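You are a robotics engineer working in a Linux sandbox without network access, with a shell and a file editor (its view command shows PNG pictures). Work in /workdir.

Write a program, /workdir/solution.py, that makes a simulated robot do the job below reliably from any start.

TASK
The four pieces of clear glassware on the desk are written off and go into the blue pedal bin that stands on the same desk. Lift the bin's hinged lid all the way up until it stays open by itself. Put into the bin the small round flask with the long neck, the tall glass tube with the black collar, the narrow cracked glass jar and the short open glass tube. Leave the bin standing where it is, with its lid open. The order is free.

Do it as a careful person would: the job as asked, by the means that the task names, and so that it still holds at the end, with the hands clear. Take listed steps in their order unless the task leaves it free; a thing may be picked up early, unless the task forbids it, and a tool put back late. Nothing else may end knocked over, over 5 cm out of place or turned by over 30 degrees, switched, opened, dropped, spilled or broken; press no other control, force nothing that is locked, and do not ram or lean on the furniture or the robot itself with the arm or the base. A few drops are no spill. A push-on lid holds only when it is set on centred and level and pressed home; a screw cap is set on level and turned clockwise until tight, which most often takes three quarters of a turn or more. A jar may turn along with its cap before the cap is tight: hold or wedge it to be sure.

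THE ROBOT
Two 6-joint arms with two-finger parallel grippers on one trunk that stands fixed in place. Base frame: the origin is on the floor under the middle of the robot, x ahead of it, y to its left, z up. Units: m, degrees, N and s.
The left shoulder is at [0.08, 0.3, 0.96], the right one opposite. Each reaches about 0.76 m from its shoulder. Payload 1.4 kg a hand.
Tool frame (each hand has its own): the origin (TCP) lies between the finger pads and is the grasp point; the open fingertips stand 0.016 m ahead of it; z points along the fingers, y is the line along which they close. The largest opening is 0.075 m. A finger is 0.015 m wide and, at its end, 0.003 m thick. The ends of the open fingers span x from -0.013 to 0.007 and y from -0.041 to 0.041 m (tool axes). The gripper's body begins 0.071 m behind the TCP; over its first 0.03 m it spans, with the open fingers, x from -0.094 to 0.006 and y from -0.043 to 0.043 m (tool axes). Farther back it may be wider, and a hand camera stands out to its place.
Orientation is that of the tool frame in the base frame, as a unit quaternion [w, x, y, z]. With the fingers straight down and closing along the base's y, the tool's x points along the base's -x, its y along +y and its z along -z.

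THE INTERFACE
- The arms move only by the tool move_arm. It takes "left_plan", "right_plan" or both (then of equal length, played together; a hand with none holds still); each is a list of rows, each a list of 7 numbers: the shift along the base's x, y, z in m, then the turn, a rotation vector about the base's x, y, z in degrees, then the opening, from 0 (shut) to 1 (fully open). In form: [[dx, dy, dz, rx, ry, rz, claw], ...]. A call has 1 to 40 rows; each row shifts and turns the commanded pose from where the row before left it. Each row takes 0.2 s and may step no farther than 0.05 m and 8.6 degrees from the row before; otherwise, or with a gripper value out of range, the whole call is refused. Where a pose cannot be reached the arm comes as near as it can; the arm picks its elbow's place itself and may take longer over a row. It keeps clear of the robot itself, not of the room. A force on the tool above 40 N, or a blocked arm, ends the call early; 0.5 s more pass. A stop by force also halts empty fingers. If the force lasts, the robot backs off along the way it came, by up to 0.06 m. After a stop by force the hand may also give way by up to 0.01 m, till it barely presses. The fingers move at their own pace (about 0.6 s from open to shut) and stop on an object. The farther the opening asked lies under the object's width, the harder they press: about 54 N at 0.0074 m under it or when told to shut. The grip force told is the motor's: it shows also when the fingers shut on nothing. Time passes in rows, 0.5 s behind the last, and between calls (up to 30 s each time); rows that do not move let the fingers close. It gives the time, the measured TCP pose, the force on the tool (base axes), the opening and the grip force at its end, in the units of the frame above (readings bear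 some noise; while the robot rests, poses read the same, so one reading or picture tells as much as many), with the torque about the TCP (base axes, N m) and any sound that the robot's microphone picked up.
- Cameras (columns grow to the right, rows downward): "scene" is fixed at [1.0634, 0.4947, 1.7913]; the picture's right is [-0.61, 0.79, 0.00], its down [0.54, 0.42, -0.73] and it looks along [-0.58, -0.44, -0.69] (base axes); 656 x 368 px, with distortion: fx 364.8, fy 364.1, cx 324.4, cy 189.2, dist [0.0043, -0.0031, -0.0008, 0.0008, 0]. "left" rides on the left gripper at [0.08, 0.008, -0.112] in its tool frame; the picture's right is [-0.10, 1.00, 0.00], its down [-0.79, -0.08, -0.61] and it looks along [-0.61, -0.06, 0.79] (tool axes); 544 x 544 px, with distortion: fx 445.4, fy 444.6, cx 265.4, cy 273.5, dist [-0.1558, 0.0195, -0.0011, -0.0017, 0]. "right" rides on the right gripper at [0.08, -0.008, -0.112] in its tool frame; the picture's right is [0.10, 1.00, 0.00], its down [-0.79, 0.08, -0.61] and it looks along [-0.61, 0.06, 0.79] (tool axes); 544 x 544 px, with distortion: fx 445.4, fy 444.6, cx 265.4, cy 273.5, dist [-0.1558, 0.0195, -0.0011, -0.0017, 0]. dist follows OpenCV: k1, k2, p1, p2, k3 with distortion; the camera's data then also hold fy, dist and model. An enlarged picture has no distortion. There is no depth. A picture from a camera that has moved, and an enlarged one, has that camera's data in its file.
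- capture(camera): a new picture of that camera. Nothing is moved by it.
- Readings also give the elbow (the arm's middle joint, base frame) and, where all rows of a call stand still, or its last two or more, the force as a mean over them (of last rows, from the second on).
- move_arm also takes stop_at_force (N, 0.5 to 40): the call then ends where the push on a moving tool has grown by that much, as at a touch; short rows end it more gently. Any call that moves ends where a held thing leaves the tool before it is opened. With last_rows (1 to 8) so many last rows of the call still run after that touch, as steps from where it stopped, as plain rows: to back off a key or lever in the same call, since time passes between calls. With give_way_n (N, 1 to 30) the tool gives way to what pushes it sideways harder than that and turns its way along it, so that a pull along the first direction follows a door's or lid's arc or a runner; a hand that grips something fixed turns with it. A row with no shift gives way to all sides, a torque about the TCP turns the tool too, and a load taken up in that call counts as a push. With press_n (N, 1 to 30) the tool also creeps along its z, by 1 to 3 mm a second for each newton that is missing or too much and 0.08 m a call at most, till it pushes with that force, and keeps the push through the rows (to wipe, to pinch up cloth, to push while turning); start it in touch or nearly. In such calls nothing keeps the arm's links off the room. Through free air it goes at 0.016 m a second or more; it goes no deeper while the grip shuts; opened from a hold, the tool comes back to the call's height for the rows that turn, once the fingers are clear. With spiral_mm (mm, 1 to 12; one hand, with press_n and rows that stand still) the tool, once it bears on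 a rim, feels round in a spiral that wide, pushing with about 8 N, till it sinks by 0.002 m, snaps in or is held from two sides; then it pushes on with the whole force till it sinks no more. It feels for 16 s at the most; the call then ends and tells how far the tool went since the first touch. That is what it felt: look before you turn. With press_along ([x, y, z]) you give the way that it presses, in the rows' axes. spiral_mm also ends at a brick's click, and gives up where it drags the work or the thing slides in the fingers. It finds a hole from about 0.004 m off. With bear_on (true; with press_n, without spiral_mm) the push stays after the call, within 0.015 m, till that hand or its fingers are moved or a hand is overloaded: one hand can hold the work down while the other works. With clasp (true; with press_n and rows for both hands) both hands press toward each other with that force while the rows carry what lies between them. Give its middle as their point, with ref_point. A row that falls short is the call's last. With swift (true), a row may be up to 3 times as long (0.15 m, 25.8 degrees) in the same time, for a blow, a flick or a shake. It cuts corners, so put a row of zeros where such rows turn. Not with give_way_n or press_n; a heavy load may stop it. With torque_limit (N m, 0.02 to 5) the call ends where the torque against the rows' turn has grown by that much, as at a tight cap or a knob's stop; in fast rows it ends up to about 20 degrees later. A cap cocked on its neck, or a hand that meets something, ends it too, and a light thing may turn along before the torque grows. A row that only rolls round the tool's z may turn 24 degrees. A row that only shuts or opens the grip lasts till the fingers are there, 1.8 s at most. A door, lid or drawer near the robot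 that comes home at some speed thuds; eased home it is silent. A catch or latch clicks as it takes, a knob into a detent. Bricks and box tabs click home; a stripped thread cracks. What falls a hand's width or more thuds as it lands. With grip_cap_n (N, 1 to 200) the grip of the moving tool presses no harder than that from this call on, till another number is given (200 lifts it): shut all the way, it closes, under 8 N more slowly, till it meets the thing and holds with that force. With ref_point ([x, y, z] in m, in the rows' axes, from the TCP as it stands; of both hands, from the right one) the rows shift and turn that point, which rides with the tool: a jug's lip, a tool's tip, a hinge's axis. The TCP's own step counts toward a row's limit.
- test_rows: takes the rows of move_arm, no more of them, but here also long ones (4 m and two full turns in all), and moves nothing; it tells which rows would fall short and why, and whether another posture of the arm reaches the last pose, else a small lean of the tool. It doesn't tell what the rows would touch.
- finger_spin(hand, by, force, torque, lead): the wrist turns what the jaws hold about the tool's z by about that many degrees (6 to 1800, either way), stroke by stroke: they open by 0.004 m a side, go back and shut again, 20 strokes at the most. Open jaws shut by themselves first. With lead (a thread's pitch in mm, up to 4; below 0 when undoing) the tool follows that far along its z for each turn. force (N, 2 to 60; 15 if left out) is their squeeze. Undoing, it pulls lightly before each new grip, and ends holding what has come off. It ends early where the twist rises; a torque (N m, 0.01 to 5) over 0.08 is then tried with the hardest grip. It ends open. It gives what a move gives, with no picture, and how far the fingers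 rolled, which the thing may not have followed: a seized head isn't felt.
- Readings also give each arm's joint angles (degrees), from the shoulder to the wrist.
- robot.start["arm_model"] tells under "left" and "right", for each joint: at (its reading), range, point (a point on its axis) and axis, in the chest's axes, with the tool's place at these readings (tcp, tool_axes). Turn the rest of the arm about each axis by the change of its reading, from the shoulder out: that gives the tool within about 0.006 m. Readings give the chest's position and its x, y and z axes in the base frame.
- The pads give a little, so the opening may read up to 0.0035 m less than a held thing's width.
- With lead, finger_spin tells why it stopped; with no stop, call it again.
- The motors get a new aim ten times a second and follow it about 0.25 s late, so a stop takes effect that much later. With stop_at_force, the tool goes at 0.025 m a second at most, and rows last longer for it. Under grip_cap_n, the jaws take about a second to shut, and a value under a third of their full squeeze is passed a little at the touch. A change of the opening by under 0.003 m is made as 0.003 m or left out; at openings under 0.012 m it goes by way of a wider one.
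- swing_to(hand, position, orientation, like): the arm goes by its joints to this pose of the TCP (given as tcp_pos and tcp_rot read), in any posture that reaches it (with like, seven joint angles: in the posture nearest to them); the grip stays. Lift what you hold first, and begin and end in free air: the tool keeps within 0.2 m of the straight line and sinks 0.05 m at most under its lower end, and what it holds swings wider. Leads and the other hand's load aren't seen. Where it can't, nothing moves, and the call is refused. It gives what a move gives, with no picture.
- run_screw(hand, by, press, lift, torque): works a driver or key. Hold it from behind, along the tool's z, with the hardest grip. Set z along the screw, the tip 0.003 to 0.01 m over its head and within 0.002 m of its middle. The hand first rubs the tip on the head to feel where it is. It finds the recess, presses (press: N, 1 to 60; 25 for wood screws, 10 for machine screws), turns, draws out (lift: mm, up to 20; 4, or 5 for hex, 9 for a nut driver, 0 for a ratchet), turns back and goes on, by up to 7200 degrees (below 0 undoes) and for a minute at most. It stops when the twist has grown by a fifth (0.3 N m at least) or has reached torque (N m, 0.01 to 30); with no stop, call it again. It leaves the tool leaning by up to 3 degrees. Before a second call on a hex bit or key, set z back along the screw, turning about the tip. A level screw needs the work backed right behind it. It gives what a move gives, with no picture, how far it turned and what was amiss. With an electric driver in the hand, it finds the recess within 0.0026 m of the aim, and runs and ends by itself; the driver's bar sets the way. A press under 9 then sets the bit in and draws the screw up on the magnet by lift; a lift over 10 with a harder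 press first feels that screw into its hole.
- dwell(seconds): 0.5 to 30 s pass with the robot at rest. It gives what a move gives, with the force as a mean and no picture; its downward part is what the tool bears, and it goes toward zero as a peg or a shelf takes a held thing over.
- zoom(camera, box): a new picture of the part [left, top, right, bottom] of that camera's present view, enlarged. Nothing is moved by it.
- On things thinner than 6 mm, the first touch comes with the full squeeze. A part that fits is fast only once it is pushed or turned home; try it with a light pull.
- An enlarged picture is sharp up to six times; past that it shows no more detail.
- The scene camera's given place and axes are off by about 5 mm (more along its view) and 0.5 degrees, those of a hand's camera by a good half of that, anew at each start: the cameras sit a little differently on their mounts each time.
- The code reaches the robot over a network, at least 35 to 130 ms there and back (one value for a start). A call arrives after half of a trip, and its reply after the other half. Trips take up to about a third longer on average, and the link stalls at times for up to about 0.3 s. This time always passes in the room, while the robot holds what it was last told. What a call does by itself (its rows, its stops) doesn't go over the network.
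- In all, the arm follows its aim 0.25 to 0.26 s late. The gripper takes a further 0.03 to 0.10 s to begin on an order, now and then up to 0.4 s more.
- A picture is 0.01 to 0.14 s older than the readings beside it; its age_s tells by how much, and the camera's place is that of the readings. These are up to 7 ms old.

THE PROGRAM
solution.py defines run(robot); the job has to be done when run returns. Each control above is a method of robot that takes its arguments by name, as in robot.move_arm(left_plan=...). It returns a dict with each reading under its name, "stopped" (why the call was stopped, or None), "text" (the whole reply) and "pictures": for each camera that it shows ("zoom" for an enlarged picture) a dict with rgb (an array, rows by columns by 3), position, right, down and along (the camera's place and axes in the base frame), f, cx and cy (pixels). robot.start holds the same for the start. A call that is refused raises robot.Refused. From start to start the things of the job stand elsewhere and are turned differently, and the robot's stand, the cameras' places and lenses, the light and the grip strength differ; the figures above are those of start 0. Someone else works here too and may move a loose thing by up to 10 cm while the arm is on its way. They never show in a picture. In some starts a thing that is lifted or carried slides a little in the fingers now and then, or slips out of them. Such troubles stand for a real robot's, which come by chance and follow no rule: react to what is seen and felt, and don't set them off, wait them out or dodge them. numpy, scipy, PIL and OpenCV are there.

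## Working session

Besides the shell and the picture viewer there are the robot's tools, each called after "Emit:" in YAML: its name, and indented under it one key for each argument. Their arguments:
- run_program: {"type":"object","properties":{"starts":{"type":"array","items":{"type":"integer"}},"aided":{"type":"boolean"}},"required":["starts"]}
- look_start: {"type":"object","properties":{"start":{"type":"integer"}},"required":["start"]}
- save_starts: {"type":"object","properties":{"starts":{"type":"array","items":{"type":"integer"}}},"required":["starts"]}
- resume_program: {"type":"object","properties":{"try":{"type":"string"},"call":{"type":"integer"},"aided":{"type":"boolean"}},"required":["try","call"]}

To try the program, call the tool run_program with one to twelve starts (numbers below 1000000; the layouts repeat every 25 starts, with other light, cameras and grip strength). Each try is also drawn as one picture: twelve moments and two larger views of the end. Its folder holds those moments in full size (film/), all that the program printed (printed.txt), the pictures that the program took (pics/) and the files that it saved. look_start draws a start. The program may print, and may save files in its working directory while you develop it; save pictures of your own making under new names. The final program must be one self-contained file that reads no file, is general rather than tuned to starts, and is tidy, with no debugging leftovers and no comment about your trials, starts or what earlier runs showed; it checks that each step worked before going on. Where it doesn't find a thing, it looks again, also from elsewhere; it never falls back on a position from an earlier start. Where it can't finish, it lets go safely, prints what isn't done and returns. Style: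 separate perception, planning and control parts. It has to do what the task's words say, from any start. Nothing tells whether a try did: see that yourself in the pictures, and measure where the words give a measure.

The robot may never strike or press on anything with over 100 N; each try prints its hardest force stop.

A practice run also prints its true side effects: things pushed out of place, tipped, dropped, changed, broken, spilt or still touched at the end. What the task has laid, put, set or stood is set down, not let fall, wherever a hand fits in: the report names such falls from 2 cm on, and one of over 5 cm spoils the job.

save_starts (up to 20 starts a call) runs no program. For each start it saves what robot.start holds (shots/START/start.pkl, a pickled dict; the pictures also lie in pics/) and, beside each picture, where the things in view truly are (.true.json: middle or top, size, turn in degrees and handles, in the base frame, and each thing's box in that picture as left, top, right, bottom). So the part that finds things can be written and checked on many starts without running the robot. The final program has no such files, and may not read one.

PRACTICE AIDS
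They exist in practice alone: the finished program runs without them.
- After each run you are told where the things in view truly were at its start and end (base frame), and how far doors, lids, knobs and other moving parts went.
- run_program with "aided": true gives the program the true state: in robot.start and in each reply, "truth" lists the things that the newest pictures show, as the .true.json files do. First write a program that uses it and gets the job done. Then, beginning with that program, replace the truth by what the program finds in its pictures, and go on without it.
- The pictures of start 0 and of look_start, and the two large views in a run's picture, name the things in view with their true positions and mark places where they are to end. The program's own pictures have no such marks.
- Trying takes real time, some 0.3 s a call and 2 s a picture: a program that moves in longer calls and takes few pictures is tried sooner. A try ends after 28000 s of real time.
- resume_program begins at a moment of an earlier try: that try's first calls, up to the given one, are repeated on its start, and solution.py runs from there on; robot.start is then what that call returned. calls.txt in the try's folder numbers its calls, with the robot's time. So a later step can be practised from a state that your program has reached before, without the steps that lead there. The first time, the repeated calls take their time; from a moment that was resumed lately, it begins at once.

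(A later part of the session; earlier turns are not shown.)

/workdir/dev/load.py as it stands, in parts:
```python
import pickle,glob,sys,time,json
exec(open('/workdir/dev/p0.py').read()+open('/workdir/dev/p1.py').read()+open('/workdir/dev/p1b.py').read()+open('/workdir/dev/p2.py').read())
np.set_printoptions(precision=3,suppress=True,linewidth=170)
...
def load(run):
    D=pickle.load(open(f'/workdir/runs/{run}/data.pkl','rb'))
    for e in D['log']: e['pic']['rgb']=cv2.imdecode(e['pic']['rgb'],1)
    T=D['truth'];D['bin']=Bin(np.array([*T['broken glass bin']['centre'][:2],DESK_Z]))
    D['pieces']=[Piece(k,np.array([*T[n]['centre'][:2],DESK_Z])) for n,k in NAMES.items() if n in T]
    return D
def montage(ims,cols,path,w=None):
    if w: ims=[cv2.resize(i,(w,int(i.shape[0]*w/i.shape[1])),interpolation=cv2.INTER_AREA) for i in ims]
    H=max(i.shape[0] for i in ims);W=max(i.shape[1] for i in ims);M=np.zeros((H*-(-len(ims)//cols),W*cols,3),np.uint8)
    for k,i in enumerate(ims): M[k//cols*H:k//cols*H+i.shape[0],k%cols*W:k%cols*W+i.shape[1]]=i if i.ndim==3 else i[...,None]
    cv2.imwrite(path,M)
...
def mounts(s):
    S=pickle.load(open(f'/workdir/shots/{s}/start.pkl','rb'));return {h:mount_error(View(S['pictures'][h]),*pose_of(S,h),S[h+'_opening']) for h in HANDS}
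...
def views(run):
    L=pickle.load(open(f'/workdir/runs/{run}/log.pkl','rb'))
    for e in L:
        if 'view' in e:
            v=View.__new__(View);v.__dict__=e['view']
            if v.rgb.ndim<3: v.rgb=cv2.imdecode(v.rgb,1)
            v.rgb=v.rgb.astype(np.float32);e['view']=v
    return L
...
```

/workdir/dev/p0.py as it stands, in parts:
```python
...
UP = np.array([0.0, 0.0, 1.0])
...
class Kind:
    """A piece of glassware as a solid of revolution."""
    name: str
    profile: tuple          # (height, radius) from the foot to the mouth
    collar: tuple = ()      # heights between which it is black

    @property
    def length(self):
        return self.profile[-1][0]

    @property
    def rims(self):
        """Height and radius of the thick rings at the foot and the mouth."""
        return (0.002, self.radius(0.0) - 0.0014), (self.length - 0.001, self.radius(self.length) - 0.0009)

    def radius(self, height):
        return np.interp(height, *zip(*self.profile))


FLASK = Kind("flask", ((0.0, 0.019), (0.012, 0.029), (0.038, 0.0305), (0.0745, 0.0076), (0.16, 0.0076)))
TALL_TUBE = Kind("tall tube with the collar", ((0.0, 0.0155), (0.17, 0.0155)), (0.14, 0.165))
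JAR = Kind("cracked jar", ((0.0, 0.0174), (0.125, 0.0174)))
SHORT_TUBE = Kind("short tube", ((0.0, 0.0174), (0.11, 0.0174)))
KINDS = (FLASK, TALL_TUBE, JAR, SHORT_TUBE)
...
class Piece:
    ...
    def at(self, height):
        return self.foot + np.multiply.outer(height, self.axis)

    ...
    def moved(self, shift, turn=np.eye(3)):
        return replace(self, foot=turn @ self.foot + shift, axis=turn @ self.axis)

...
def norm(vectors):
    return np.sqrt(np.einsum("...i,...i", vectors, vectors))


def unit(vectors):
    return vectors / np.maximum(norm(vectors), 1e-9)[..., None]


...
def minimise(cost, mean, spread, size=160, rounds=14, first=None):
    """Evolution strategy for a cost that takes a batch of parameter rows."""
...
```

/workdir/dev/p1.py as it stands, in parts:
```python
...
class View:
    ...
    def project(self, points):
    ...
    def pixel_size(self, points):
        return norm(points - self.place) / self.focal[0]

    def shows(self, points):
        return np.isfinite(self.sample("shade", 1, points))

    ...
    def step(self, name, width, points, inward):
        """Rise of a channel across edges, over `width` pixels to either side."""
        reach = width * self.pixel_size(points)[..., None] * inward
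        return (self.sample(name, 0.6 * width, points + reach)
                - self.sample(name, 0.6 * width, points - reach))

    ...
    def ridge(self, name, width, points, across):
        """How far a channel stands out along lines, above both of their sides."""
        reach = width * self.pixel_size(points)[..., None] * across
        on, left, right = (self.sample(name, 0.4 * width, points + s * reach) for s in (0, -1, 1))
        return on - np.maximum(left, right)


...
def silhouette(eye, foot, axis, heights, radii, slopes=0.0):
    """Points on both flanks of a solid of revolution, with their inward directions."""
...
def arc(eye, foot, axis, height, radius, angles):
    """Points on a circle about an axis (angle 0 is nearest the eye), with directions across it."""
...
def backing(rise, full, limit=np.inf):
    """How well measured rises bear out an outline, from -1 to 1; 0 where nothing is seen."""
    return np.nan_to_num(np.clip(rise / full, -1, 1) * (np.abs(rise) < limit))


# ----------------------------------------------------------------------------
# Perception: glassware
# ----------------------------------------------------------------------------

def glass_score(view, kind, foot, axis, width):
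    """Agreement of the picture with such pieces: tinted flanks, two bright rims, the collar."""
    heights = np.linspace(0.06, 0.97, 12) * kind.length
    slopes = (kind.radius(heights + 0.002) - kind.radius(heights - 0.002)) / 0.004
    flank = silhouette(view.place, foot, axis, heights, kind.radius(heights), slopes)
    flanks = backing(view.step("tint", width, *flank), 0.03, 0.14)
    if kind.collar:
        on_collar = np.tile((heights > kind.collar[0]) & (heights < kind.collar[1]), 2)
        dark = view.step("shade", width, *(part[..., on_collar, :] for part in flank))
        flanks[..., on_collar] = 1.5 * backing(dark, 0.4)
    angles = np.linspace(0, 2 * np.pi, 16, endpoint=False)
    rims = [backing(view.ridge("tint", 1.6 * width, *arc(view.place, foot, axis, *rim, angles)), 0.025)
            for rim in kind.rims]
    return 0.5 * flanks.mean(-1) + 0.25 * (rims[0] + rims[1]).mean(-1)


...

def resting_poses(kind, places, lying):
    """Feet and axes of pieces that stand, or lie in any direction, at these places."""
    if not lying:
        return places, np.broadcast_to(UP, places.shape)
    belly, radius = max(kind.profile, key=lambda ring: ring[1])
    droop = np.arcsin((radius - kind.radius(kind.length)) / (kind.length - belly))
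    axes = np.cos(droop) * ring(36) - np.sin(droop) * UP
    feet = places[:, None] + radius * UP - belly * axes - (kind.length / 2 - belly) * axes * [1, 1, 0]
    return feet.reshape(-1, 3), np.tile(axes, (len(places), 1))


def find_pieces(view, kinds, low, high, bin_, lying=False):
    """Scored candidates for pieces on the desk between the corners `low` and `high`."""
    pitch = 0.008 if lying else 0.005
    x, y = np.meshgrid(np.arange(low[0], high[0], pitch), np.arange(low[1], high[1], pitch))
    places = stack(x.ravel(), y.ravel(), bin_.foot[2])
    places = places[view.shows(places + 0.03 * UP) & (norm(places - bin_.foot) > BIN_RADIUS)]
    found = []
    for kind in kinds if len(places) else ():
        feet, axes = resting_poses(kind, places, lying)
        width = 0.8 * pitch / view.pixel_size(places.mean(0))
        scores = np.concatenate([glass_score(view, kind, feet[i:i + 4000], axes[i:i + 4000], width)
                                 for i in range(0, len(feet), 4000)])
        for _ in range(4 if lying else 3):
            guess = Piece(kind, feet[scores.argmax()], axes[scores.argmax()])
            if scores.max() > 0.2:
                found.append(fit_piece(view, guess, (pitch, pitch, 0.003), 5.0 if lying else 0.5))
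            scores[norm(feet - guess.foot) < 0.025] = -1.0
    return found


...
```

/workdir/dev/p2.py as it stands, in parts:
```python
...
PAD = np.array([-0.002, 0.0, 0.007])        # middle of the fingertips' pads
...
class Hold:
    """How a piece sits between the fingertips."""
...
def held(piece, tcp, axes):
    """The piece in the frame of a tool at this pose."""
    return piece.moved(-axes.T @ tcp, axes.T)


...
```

View /workdir/m.png

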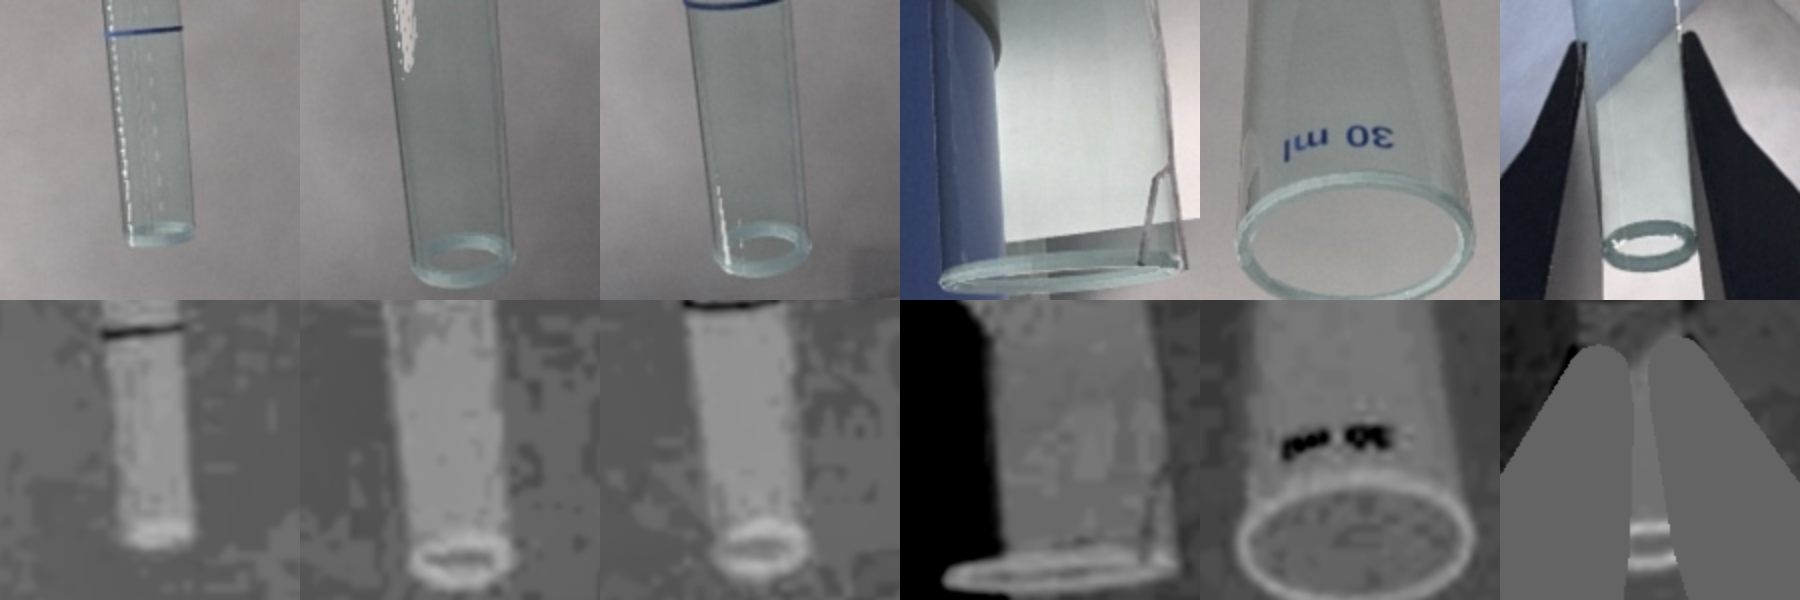

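```bash
cd /workdir; python3 - <<'E'
s=open('dev/p1.py').read()
a=s.index('def glass_score(');b=s.index('def resting_poses(')
s=s[:a]+'''def glass_score(view, kind, foot, axis, width, heights=None, full=0.03):
    """Agreement of the picture with such pieces: tinted flanks, two bright rims, the collar."""
    heights = np.linspace(0.06, 0.97, 12) * kind.length if heights is None else heights
    slopes = (kind.radius(heights + 0.002) - kind.radius(heights - 0.002)) / 0.004
    flank = silhouette(view.place, foot, axis, heights, kind.radius(heights), slopes)
    flanks = backing(view.step("tint", width, *flank), full, 0.14)
    on_collar = np.tile((heights > kind.collar[0]) & (heights < kind.collar[1]), 2)
    if on_collar.any():
        dark = view.step("shade", width, *(part[..., on_collar, :] for part in flank))
        flanks[..., on_collar] = 1.5 * backing(dark, 13 * full)
    angles = np.linspace(0, 2 * np.pi, max(16, len(heights)), endpoint=False)
    rims = [backing(view.ridge("tint", 1.6 * width, *arc(view.place, foot, axis, *rim, angles)), 0.83 * full)
            for rim in kind.rims]
    return 0.5 * flanks.mean(-1) + 0.25 * (rims[0] + rims[1]).mean(-1)


def fit_piece(view, guess, shifts, tilts, pivot):
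    """The piece near `guess` that fits the picture best, and its score for the part in sight.

    The rows of `shifts` and `tilts` are the doubts about its place and about its axis, which
    turns round the height `pivot`.
    """
    kind, pixel = guess.kind, view.pixel_size(guess.at(pivot))

    def poses(p):
        axis = unit(guess.axis + p[..., len(shifts):] @ tilts)
        return guess.at(pivot) + p[..., :len(shifts)] @ shifts - pivot * axis, axis

    def search(mean, spread, first, *settings):
        return minimise(lambda p: 0.006 * np.square(p).sum(1) - glass_score(view, kind, *poses(p), *settings),
                        mean, spread, size=60, rounds=10, first=first)[0]

    sizes = np.concatenate([norm(shifts), 0.1 * norm(tilts)])
    best = search(np.zeros(len(sizes)), np.ones(len(sizes)), 1200, 0.003 / pixel)
    heights = np.linspace(0.04, 0.97, 36) * kind.length
    in_sight = view.shows(Piece(kind, *poses(best)).at(heights))
    if in_sight.sum() < 6:
        return guess, 0.0
    heights, width = np.linspace(*heights[in_sight][[0, -1]], 32), max(0.0011 / pixel, 1.5)
    best = search(best, np.minimum(0.002 / sizes, 1), 200, width, heights, 0.05)
    score = glass_score(view, kind, *poses(best[None]), width, heights)[0]
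    return Piece(kind, *poses(best)), score / (0.5 + 0.25 * in_sight[[0, -1]].sum())


def fit_resting(view, guess, spread, tilt):
    """Fit a piece on the desk; `spread` is the doubt along x, y and z, `tilt` that of its axis."""
    tilts = np.radians(tilt) * np.linalg.svd(guess.axis[None])[2][1:]
    return fit_piece(view, guess, np.diag(spread), tilts, 0.7 * guess.kind.length)


def fit_held(view, guess, tcp, axes):
    """Fit a piece between a tool's pads, where it can slide along itself and swing."""
    across, normal = np.cross(guess.axis, axes[:, 1]), axes[:, 1]
    return fit_piece(view, guess, np.array([0.008 * guess.axis, 0.003 * across, 0.0008 * normal]),
                     np.array([0.06 * across, 0.015 * normal]), (tcp - guess.foot) @ guess.axis)


'''+s[b:]
s=s.replace("found.append(fit_piece(view, guess, (pitch, pitch, 0.003), 5.0 if lying else 0.5))","found.append(fit_resting(view, guess, (pitch, pitch, 0.003), 5.0 if lying else 0.5))")
open('dev/p1.py','w').write(s)
s=open('dev/p0.py').read()
s=s.replace("collar: tuple = ()      # heights","collar: tuple = (0, 0)  # heights")
open('dev/p0.py','w').write(s)
E
cat > dev/t.py <<'E'
exec(open('/workdir/dev/load.py').read())
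L=views('017_start0');K={k.name:k for k in KINDS};T={FLASK:[.656,-.065,.81],JAR:[.486,.339,.7925],SHORT_TUBE:[.539,.448,.785]}
mm=lambda v:(np.asarray(v)*1000).round(1).tolist()
for i in (9,10,11,12,16,17,18,19,20,21,25,26,28,30,32,38,42,47,48,49,50,51):
    e=L[i];v=e['view'];g=Piece(K[e['guess'][0]],*e['guess'][1:]);t0=time.time();o=[]
    for _ in range(2):
        p,sc=fit_resting(v,g,(.006,.006,.004),1.2);o.append('%s %.2f t%.1f'%(mm(p.at(p.kind.length)-T[p.kind]-p.kind.length/2*UP),sc,np.degrees(norm(p.axis-UP))))
    print(i,g.kind.name[:5],*o,'%.2fs'%((time.time()-t0)/2))
E
python3 dev/t.py
```

```text
9 short [2.5, 6.0, -4.1] 0.46 t0.6 [2.1, 6.0, -3.9] 0.46 t0.5 0.17s
10 short [1.3, 3.4, -2.2] 0.52 t0.6 [1.3, 3.4, -2.2] 0.52 t0.5 0.11s
11 short [1.9, 3.4, -2.5] 0.58 t0.5 [2.1, 3.4, -2.6] 0.58 t0.6 0.13s
12 short [1.8, 3.2, -2.5] 0.64 t0.6 [1.6, 3.2, -2.4] 0.64 t0.5 0.12s
16 crack [3.8, 4.3, -3.7] 0.52 t0.4 [3.7, 4.3, -3.6] 0.52 t0.5 0.11s
17 crack [5.9, 3.9, -3.6] 0.66 t0.7 [6.0, 3.9, -3.7] 0.67 t0.7 0.11s
18 crack [13.8, -1.5, -5.0] 0.55 t0.3 [13.2, -1.3, -4.9] 0.55 t0.4 0.13s
19 crack [11.2, -0.6, -3.8] 0.69 t3.1 [11.0, -0.5, -3.8] 0.69 t3.0 0.11s
20 crack [9.8, -0.1, -3.7] 0.44 t2.5 [10.1, -0.4, -3.8] 0.43 t2.7 0.12s
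21 crack [14.4, 0.2, -5.5] 0.53 t3.9 [12.9, 0.7, -5.2] 0.53 t3.4 0.12s
25 flask [7.8, 4.7, -1.6] 0.33 t0.4 [7.5, 4.8, -1.4] 0.33 t0.4 0.12s
26 flask [8.6, 5.2, -0.4] 0.45 t0.5 [9.1, 5.3, -0.2] 0.45 t0.5 0.12s
28 flask [4.8, 4.6, -2.0] 0.45 t0.4 [4.6, 4.6, -1.9] 0.45 t0.4 0.12s
30 flask [11.8, 5.6, 0.2] 0.45 t0.4 [12.8, 5.6, 0.3] 0.43 t0.5 0.12s
32 flask [8.8, 4.7, -0.1] 0.44 t0.5 [8.5, 4.7, -0.2] 0.44 t0.7 0.12s
38 flask [11.6, 5.4, 0.3] 0.43 t0.5 [4.9, 4.6, -1.4] 0.45 t0.5 0.12s
42 flask [13.4, 5.3, 0.7] 0.44 t0.3 [10.4, 5.3, 0.2] 0.44 t0.4 0.12s
47 flask [14.4, 5.6, 2.5] 0.53 t0.5 [14.2, 5.7, 2.3] 0.54 t0.4 0.12s
48 flask [14.8, 7.0, 3.2] 0.62 t1.8 [12.5, 6.5, 2.2] 0.65 t0.9 0.12s
49 flask [9.5, 6.4, 1.7] 0.72 t1.8 [9.3, 6.4, 1.6] 0.73 t2.0 0.13s
50 flask [12.3, 6.9, 3.5] 0.65 t2.8 [13.8, 7.1, 4.4] 0.61 t2.4 0.13s
51 flask [16.5, 7.6, 10.3] 0.55 t3.7 [19.3, 8.1, 11.3] 0.52 t4.8 0.12s
```

```bash
cd /workdir; cat > dev/t.py <<'E'
exec(open('/workdir/dev/load.py').read())
L=views('017_start0');K={k.name:k for k in KINDS};ims=[]
for i in (10,12,17,19,21,26,28,47,48,49):
    e=L[i];v=e['view'];g=Piece(K[e['guess'][0]],*e['guess'][1:]);p,sc=fit_resting(v,g,(.006,.006,.004),1.2)
    h=np.linspace(p.kind.length-.06,p.kind.length-.005,40);P,I=silhouette(v.place,p.foot,p.axis,h,p.kind.radius(h));o=np.linspace(-.004,.004,160)
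    u=v.project(P[:,None]+o[:,None]*I[:,None]).astype(np.float32);S=cv2.remap(v.rgb,u,None,cv2.INTER_LINEAR)[...,::-1]
    S=np.clip((S-np.array([S[:40].mean()]*40+[S[40:].mean()]*40)[:,None,None])*2.5+128,0,255).astype(np.uint8);S=cv2.resize(S,(160,320),interpolation=0);S[:6,80]=S[155:165,80]=S[-6:,80]=(0,0,255);cv2.putText(S,str(i),(2,20),0,.6,(0,255,255),2);ims.append(S)
montage(ims,10,'/workdir/m.png')
E
python3 dev/t.py
```

```text
(no output)
```

View /workdir/m.png

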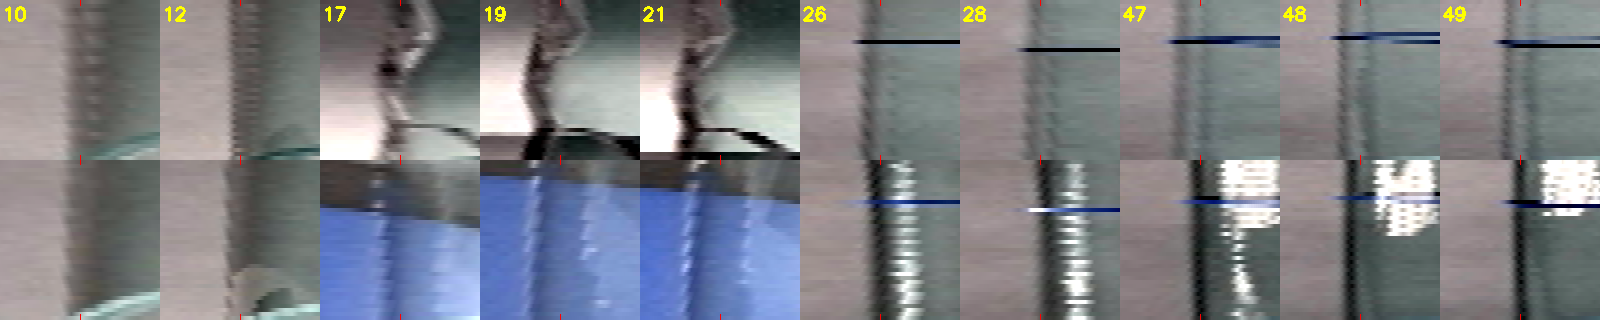

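```bash
cd /workdir; python3 - <<'E'
s=open('dev/p1.py').read()
s=s.replace('''def fit_piece(view, guess, shifts, tilts, pivot):''','''def contour_score(view, kind, foot, axis, heights):
    """How sharply the brightness changes along the glass's very outside, and not beyond it."""
    points, inward = silhouette(view.place, foot, axis, heights, kind.radius(heights) + GLASS_SKIN,
                                kind.slope(heights))
    beyond = points - 2.5 * view.pixel_size(points)[..., None] * inward
    on, off = (np.abs(view.step("shade", 1.2, edge, inward)) for edge in (points, beyond))
    return np.nan_to_num(np.tanh((on - off) / 0.12)).mean(-1)


def fit_piece(view, guess, shifts, tilts, pivot):''')
s=s.replace('''    slopes = (kind.radius(heights + 0.002) - kind.radius(heights - 0.002)) / 0.004
    flank = silhouette(view.place, foot, axis, heights, kind.radius(heights), slopes)
''','''    flank = silhouette(view.place, foot, axis, heights, kind.radius(heights), kind.slope(heights))
''')
a=s.index('    def search(mean, spread, first, *settings):');b=s.index('    score = glass_score(view, kind, *poses(best[None]), width, heights)[0]')
s=s[:a]+'''    def search(score, mean, spread, first):
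        return minimise(lambda p: 0.008 * np.square(p).sum(1) - score(*poses(p)),
                        mean, spread, size=60, rounds=10, first=first)[0]

    sizes = np.concatenate([norm(shifts), 0.1 * norm(tilts)])
    best = search(lambda *pose: glass_score(view, kind, *pose, 0.003 / pixel),
                  np.zeros(len(sizes)), np.ones(len(sizes)), 1200)
    heights = np.linspace(0.04, 0.97, 36) * kind.length
    in_sight = view.shows(Piece(kind, *poses(best)).at(heights))
    if in_sight.sum() < 6:
        return guess, 0.0
    heights, width = np.linspace(*heights[in_sight][[0, -1]], 32), max(0.0011 / pixel, 1.5)
    best = search(lambda *pose: glass_score(view, kind, *pose, width, heights, 0.05),
                  best, np.minimum(0.002 / sizes, 1), 200)
    if pixel < 0.001:
        best = search(lambda *pose: glass_score(view, kind, *pose, width, heights, 0.05)
                      + 0.6 * contour_score(view, kind, *pose, heights),
                      best, np.minimum(0.003 / sizes, 0.7) * np.where(sizes < 0.003, 0.5, 1), 600)
'''+s[b:]
s=s.replace('''# Perception: glassware
# ----------------------------------------------------------------------------
''','''# Perception: glassware
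# ----------------------------------------------------------------------------

GLASS_SKIN = 0.0005         # the glass reaches this far beyond where its tint sets in

''')
open('dev/p1.py','w').write(s)
s=open('dev/p0.py').read()
s=s.replace('''        return np.interp(height, *zip(*self.profile))
''','''        return np.interp(height, *zip(*self.profile))

    def slope(self, height):
        return (self.radius(height + 0.002) - self.radius(height - 0.002)) / 0.004
''')
open('dev/p0.py','w').write(s)
E
cp dev/t.py dev/strips.py; cat > dev/t.py <<'E'
exec(open('/workdir/dev/load.py').read())
L=views('017_start0');K={k.name:k for k in KINDS};T={FLASK:[.656,-.065,.81],JAR:[.486,.339,.7925],SHORT_TUBE:[.539,.448,.785]}
mm=lambda v:(np.asarray(v)*1000).round(1).tolist()
for i in (9,10,11,12,16,17,18,19,20,21,25,26,28,30,32,38,42,47,48,49,50,51):
    e=L[i];v=e['view'];g=Piece(K[e['guess'][0]],*e['guess'][1:]);t0=time.time();o=[]
    for _ in range(2):
        p,sc=fit_resting(v,g,(.006,.006,.004),1.2);o.append('%s %.2f t%.1f'%(mm(p.at(p.kind.length)-T[p.kind]-p.kind.length/2*UP),sc,np.degrees(norm(p.axis-UP))))
    print(i,g.kind.name[:5],*o,'%.2fs'%((time.time()-t0)/2))
E
python3 dev/t.py; cp dev/t.py dev/fits.py
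```

```text
9 short [0.7, 5.6, -3.3] 0.45 t0.7 [0.2, 5.5, -3.1] 0.45 t0.7 0.23s
10 short [0.3, 3.2, -1.3] 0.51 t0.5 [0.2, 3.2, -1.2] 0.51 t0.5 0.21s
11 short [1.0, 3.1, -1.8] 0.57 t0.6 [0.8, 3.1, -1.7] 0.57 t0.5 0.22s
12 short [1.0, 2.9, -1.9] 0.62 t0.6 [1.1, 3.0, -2.0] 0.63 t0.5 0.22s
16 crack [3.8, 4.6, -3.7] 0.51 t0.2 [3.7, 4.6, -3.6] 0.51 t0.2 0.21s
17 crack [3.1, 5.0, -2.8] 0.61 t0.3 [3.5, 4.9, -2.9] 0.62 t0.4 0.20s
18 crack [12.8, 0.5, -4.8] 0.40 t0.5 [13.1, 0.3, -4.8] 0.39 t0.2 0.22s
19 crack [9.6, 1.3, -3.5] 0.59 t2.3 [10.0, 1.2, -3.5] 0.60 t2.5 0.21s
20 crack [8.6, 0.3, -3.6] 0.44 t2.8 [7.9, 0.4, -3.5] 0.42 t2.8 0.18s
21 crack [8.2, 1.8, -3.6] 0.51 t2.4 [8.2, 1.8, -3.5] 0.48 t2.7 0.15s
25 flask [2.5, 5.9, 2.0] 0.25 t0.7 [3.3, 5.9, 1.5] 0.26 t0.7 0.16s
26 flask [5.3, 5.2, -0.9] 0.43 t0.6 [5.4, 5.2, -1.0] 0.43 t0.6 0.16s
28 flask [4.4, 5.0, -1.9] 0.43 t0.8 [4.6, 5.0, -2.0] 0.43 t0.6 0.15s
30 flask [5.1, 5.3, -1.4] 0.43 t0.7 [4.6, 5.2, -1.7] 0.43 t0.7 0.15s
32 flask [4.3, 4.6, -1.1] 0.44 t0.6 [3.9, 4.6, -1.2] 0.44 t0.7 0.16s
38 flask [4.3, 4.9, -1.4] 0.44 t0.6 [4.6, 4.9, -1.3] 0.44 t0.6 0.16s
42 flask [6.5, 5.5, -0.5] 0.41 t0.8 [5.9, 5.3, -0.6] 0.41 t0.8 0.17s
47 flask [7.9, 5.3, -0.1] 0.51 t0.9 [18.8, 7.9, 4.2] 0.28 t0.8 0.20s
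48 flask [8.6, 6.2, 0.2] 0.63 t1.7 [17.8, 7.0, 4.5] 0.56 t1.9 0.22s
49 flask [8.2, 6.6, 1.1] 0.70 t1.4 [7.9, 6.6, 0.9] 0.69 t1.8 0.21s
50 flask [9.2, 6.7, 2.0] 0.66 t2.5 [9.0, 6.7, 1.9] 0.66 t2.4 0.16s
51 flask [21.1, 9.2, 12.1] 0.43 t4.3 [9.4, 6.7, 8.0] 0.58 t3.6 0.16s
```

```bash
cd /workdir; python3 - <<'E'
s=open('dev/p1.py').read()
s=s.replace('''    beyond = points - 2.5 * view.pixel_size(points)[..., None] * inward
    on, off = (np.abs(view.step("shade", 1.2, edge, inward)) for edge in (points, beyond))
    return np.nan_to_num(np.tanh((on - off) / 0.12)).mean(-1)
''','''    pixel = view.pixel_size(points)[..., None] * inward
    on, *off = (np.abs(view.step("shade", 1.2, points - out * pixel, inward)) for out in (0, 2.5, 4.5))
    return np.nan_to_num(np.tanh((on - np.maximum(*off)) / 0.12)).mean(-1)
''')
a=s.index('    def search(score, mean, spread, first):');b=s.index('    score = glass_score(view, kind, *poses(best[None]), width, heights)[0]')
s=s[:a]+'''    def search(score, start, scatter):
        steps, _ = minimise(lambda z: 0.008 * np.square(start + z @ scatter).sum(1)
                            - score(*poses(start + z @ scatter)),
                            0 * start, np.ones(len(start)), size=60, rounds=10, first=800)
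        return start + steps @ scatter

    def fine_score(foot, axis):
        contour = contour_score(view, kind, foot, axis, heights) if pixel < 0.001 else 0.0
        return glass_score(view, kind, foot, axis, width, heights, 0.05) + 0.6 * contour

    prior = np.eye(len(shifts) + len(tilts))
    best = search(lambda *pose: glass_score(view, kind, *pose, 0.003 / pixel), 0 * prior[0], prior)
    heights = np.linspace(0.04, 0.97, 36) * kind.length
    in_sight = view.shows(Piece(kind, *poses(best)).at(heights))
    if in_sight.sum() < 6:
        return guess, 0.0
    heights, width = np.linspace(*heights[in_sight][[0, -1]], 32), max(0.0011 / pixel, 1.5)
    # What is left in doubt lies mostly along the line of sight.
    sight = unit(guess.at(pivot) - view.place)
    pinned = np.vstack([np.cross(shifts, sight) / max(0.001, pixel), np.zeros_like(tilts)])
    bent = np.vstack([np.zeros_like(shifts), np.cross(tilts, sight) / 0.02])
    scatter = np.linalg.cholesky(np.linalg.inv(prior + pinned @ pinned.T + bent @ bent.T)).T
    best = search(fine_score, best, scatter)
'''+s[b:]
open('dev/p1.py','w').write(s)
E
python3 dev/fits.py
```

```text
9 short [-0.1, 5.4, -3.0] 0.44 t0.8 [0.2, 5.5, -3.1] 0.45 t0.7 0.21s
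10 short [0.2, 3.2, -1.1] 0.51 t0.5 [0.3, 3.2, -1.3] 0.51 t0.5 0.19s
11 short [0.9, 3.1, -1.8] 0.57 t0.5 [0.8, 3.1, -1.6] 0.57 t0.5 0.21s
12 short [0.8, 2.9, -1.8] 0.62 t0.6 [1.0, 2.9, -2.0] 0.62 t0.6 0.20s
16 crack [3.8, 4.7, -3.7] 0.50 t0.2 [3.6, 4.6, -3.6] 0.51 t0.2 0.19s
17 crack [2.8, 5.2, -2.7] 0.61 t0.0 [2.7, 5.2, -2.6] 0.61 t0.1 0.19s
18 crack [3.0, 3.4, -2.8] 0.48 t0.3 [3.2, 3.3, -2.8] 0.48 t0.3 0.21s
19 crack [4.0, 2.7, -2.8] 0.46 t0.7 [4.1, 2.6, -2.8] 0.47 t0.7 0.19s
20 crack [5.1, 2.5, -3.0] 0.34 t2.4 [4.2, 2.7, -3.1] 0.35 t2.1 0.21s
21 crack [11.3, 0.4, -4.6] 0.49 t3.0 [10.8, 0.5, -4.5] 0.49 t2.8 0.20s
25 flask [3.2, 5.9, 1.6] 0.26 t0.7 [3.4, 5.8, 1.6] 0.26 t0.6 0.20s
26 flask [5.3, 5.2, -1.0] 0.43 t0.6 [5.5, 5.2, -1.0] 0.43 t0.7 0.20s
28 flask [4.6, 5.0, -1.9] 0.43 t0.6 [3.3, 4.7, -2.8] 0.43 t0.7 0.20s
30 flask [4.4, 5.2, -1.7] 0.43 t0.7 [4.9, 5.3, -1.6] 0.43 t0.7 0.21s
32 flask [3.7, 4.5, -1.2] 0.44 t0.7 [3.9, 4.6, -1.2] 0.44 t0.7 0.20s
38 flask [4.9, 4.9, -1.3] 0.44 t0.6 [4.5, 4.9, -1.3] 0.44 t0.6 0.20s
42 flask [6.4, 5.4, -0.5] 0.41 t0.7 [6.2, 5.4, -0.6] 0.41 t0.8 0.20s
47 flask [6.2, 5.2, 4.2] 0.44 t0.9 [27.0, 7.0, 7.7] 0.36 t0.6 0.20s
48 flask [7.8, 6.2, 6.5] 0.52 t1.2 [8.1, 6.3, 6.4] 0.52 t1.3 0.21s
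49 flask [5.5, 6.3, 5.3] 0.44 t1.0 [8.2, 6.7, 7.3] 0.45 t1.9 0.20s
50 flask [9.3, 6.8, 2.0] 0.66 t2.8 [9.1, 6.8, 2.0] 0.66 t2.7 0.21s
51 flask [8.1, 6.5, 12.4] 0.53 t3.0 [19.6, 9.1, 11.2] 0.42 t4.3 0.21s
```

```bash
cd /workdir; python3 - <<'E'
s=open('dev/p1.py').read()
a=s.index('    def fine_score(foot, axis):');b=s.index('    score = glass_score(view, kind, *poses(best[None]), width, heights)[0]')
s=s[:a]+'''    def scatter(along, across):
        """The doubt that is left along and across the line of sight."""
        sight = unit(guess.at(pivot) - view.place)
        moves = np.vstack([np.hstack([shifts / along, np.cross(shifts, sight) / across, 0 * shifts]),
                           np.hstack([0 * tilts, 0 * tilts, np.cross(tilts, sight) / (15 * across)])])
        return np.linalg.cholesky(np.linalg.inv(np.eye(len(moves)) + moves @ moves.T)).T

    best = search(lambda *pose: glass_score(view, kind, *pose, 0.003 / pixel),
                  np.zeros(len(shifts) + len(tilts)), scatter(1.0, 1.0))
    heights = np.linspace(0.04, 0.97, 36) * kind.length
    in_sight = view.shows(Piece(kind, *poses(best)).at(heights))
    if in_sight.sum() < 6:
        return guess, 0.0
    heights, width = np.linspace(*heights[in_sight][[0, -1]], 32), max(0.0011 / pixel, 1.5)
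    best = search(lambda *pose: glass_score(view, kind, *pose, width, heights, 0.05), best, scatter(0.005, 0.003))
    if pixel < 0.001:
        best = search(lambda *pose: glass_score(view, kind, *pose, width, heights, 0.05)
                      + 0.6 * contour_score(view, kind, *pose, heights), best, scatter(0.01, 0.0007))
'''+s[b:]
s=s.replace("size=60, rounds=10, first=800)","size=60, rounds=9, first=700)")
open('dev/p1.py','w').write(s)
E
python3 dev/fits.py | tail -17; cat > dev/t.py <<'E'
exec(open('/workdir/dev/load.py').read())
L=views('017_start0');K={k.name:k for k in KINDS};mm=lambda v:(np.asarray(v)*1000).round(1).tolist()
# tool pose from the camera pose
C=np.column_stack([[-0.10,1.0,0.0],[-0.79,-0.08,-0.61],[-0.61,-0.06,0.79]]);C=Rotation.from_matrix(C).as_matrix();M=mounts(0)['left']
for i,sl in ((13,15),(14,15),(15,15),(22,45),(23,45),(24,45),(52,75),(53,75),(54,75),(55,75),(57,75)):
    e=L[i];v=e['view'];v.hidden[:410]=0;R=v.axes@C.T;tcp=v.place-R@(np.array([.08,.008,-.112])+M);k=K[e['guess'][0]];o=[]
    for _ in range(2):
        p,sc=fit_held(v,Hold(sl,.02).load(k).moved(tcp,R),tcp,R);l=held(p,tcp,R);o.append('%s sl %.0f side %.1f sc %.2f'%(mm(l.at(k.length)-PAD),np.degrees(np.arctan2(-l.axis[0],-l.axis[2])),np.degrees(l.axis[1]),sc))
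    print(i,k.name[:5],*o,sep=' | ')
E
python3 dev/t.py
```

```text
17 crack [2.8, 5.2, -2.7] 0.61 t0.1 [2.7, 5.2, -2.7] 0.61 t0.0 0.23s
18 crack [3.0, 3.4, -2.8] 0.48 t0.3 [2.8, 3.5, -2.7] 0.47 t0.3 0.25s
19 crack [4.2, 2.6, -3.0] 0.48 t0.8 [4.0, 2.7, -2.9] 0.46 t0.7 0.23s
20 crack [4.1, 2.8, -3.1] 0.36 t1.7 [4.1, 2.8, -3.0] 0.35 t1.7 0.24s
21 crack [4.3, 4.2, -3.2] 0.34 t2.3 [9.4, 0.8, -3.9] 0.48 t3.0 0.23s
25 flask [2.7, 5.9, 1.7] 0.26 t0.8 [2.9, 5.9, 1.7] 0.26 t0.8 0.24s
26 flask [5.1, 5.2, -1.1] 0.43 t0.7 [5.2, 5.2, -1.1] 0.43 t0.7 0.24s
28 flask [4.6, 5.0, -1.9] 0.43 t0.6 [4.5, 5.0, -1.9] 0.43 t0.7 0.24s
30 flask [4.5, 5.2, -1.6] 0.43 t0.7 [4.6, 5.3, -1.7] 0.43 t0.7 0.24s
32 flask [4.1, 4.6, -1.1] 0.43 t0.7 [4.2, 4.7, -1.1] 0.43 t0.7 0.25s
38 flask [4.6, 4.9, -1.3] 0.44 t0.6 [4.7, 4.9, -1.3] 0.43 t0.6 0.24s
42 flask [6.4, 5.4, -0.5] 0.40 t0.8 [6.3, 5.4, -0.6] 0.41 t0.7 0.24s
47 flask [8.6, 5.4, -0.0] 0.51 t0.6 [8.4, 5.4, -0.1] 0.51 t0.6 0.23s
48 flask [8.3, 6.2, 0.2] 0.64 t1.7 [8.2, 6.2, 0.2] 0.63 t1.4 0.24s
49 flask [8.0, 6.6, 1.1] 0.70 t1.5 [8.3, 6.7, 1.1] 0.70 t1.6 0.25s
50 flask [9.0, 6.7, 1.9] 0.66 t2.5 [9.1, 6.8, 2.0] 0.66 t2.5 0.21s
51 flask [9.4, 6.6, 8.1] 0.55 t3.3 [9.1, 6.6, 7.9] 0.58 t3.3 0.18s
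13 | short | [-4.5, -0.3, -22.5] sl 16 side -0.0 sc 0.63 | [-4.4, -0.3, -22.6] sl 16 side 0.0 sc 0.63
14 | short | [-4.1, -1.2, -22.3] sl 15 side -0.3 sc 0.49 | [-4.3, -1.1, -22.2] sl 16 side -0.3 sc 0.50
15 | short | [-3.8, -0.6, -22.6] sl 15 side -0.3 sc 0.51 | [-3.8, -0.6, -22.6] sl 15 side -0.3 sc 0.51
22 | crack | [8.1, -0.5, -3.8] sl 40 side 1.0 sc 0.58 | [-12.7, -1.9, -14.9] sl 46 side -0.3 sc 0.26
23 | crack | [-14.2, -2.4, -15.0] sl 43 side 0.5 sc 0.14 | [-13.9, -2.4, -15.4] sl 43 side 0.3 sc 0.14
24 | crack | [-7.3, -2.5, -11.8] sl 41 side 0.3 sc 0.28 | [-7.3, -0.2, -16.9] sl 41 side 1.4 sc 0.25
52 | flask | [-22.7, -0.7, -11.2] sl 75 side 0.1 sc 0.69 | [-22.8, -0.7, -11.1] sl 75 side 0.1 sc 0.69
53 | flask | [-23.6, -0.8, -10.1] sl 74 side 0.1 sc 0.74 | [-23.6, -0.8, -10.0] sl 74 side 0.1 sc 0.73
54 | flask | [-20.0, -0.6, -13.8] sl 72 side 0.0 sc 0.78 | [-26.6, -0.7, -7.2] sl 75 side 0.6 sc 0.72
55 | flask | [-23.4, -0.8, -11.0] sl 73 side -0.1 sc 0.68 | [-23.4, -0.8, -11.0] sl 74 side -0.1 sc 0.68
57 | flask | [-23.0, -0.9, -11.1] sl 74 side 0.0 sc 0.67 | [-28.7, -1.0, -5.3] sl 79 side 0.0 sc 0.71
```

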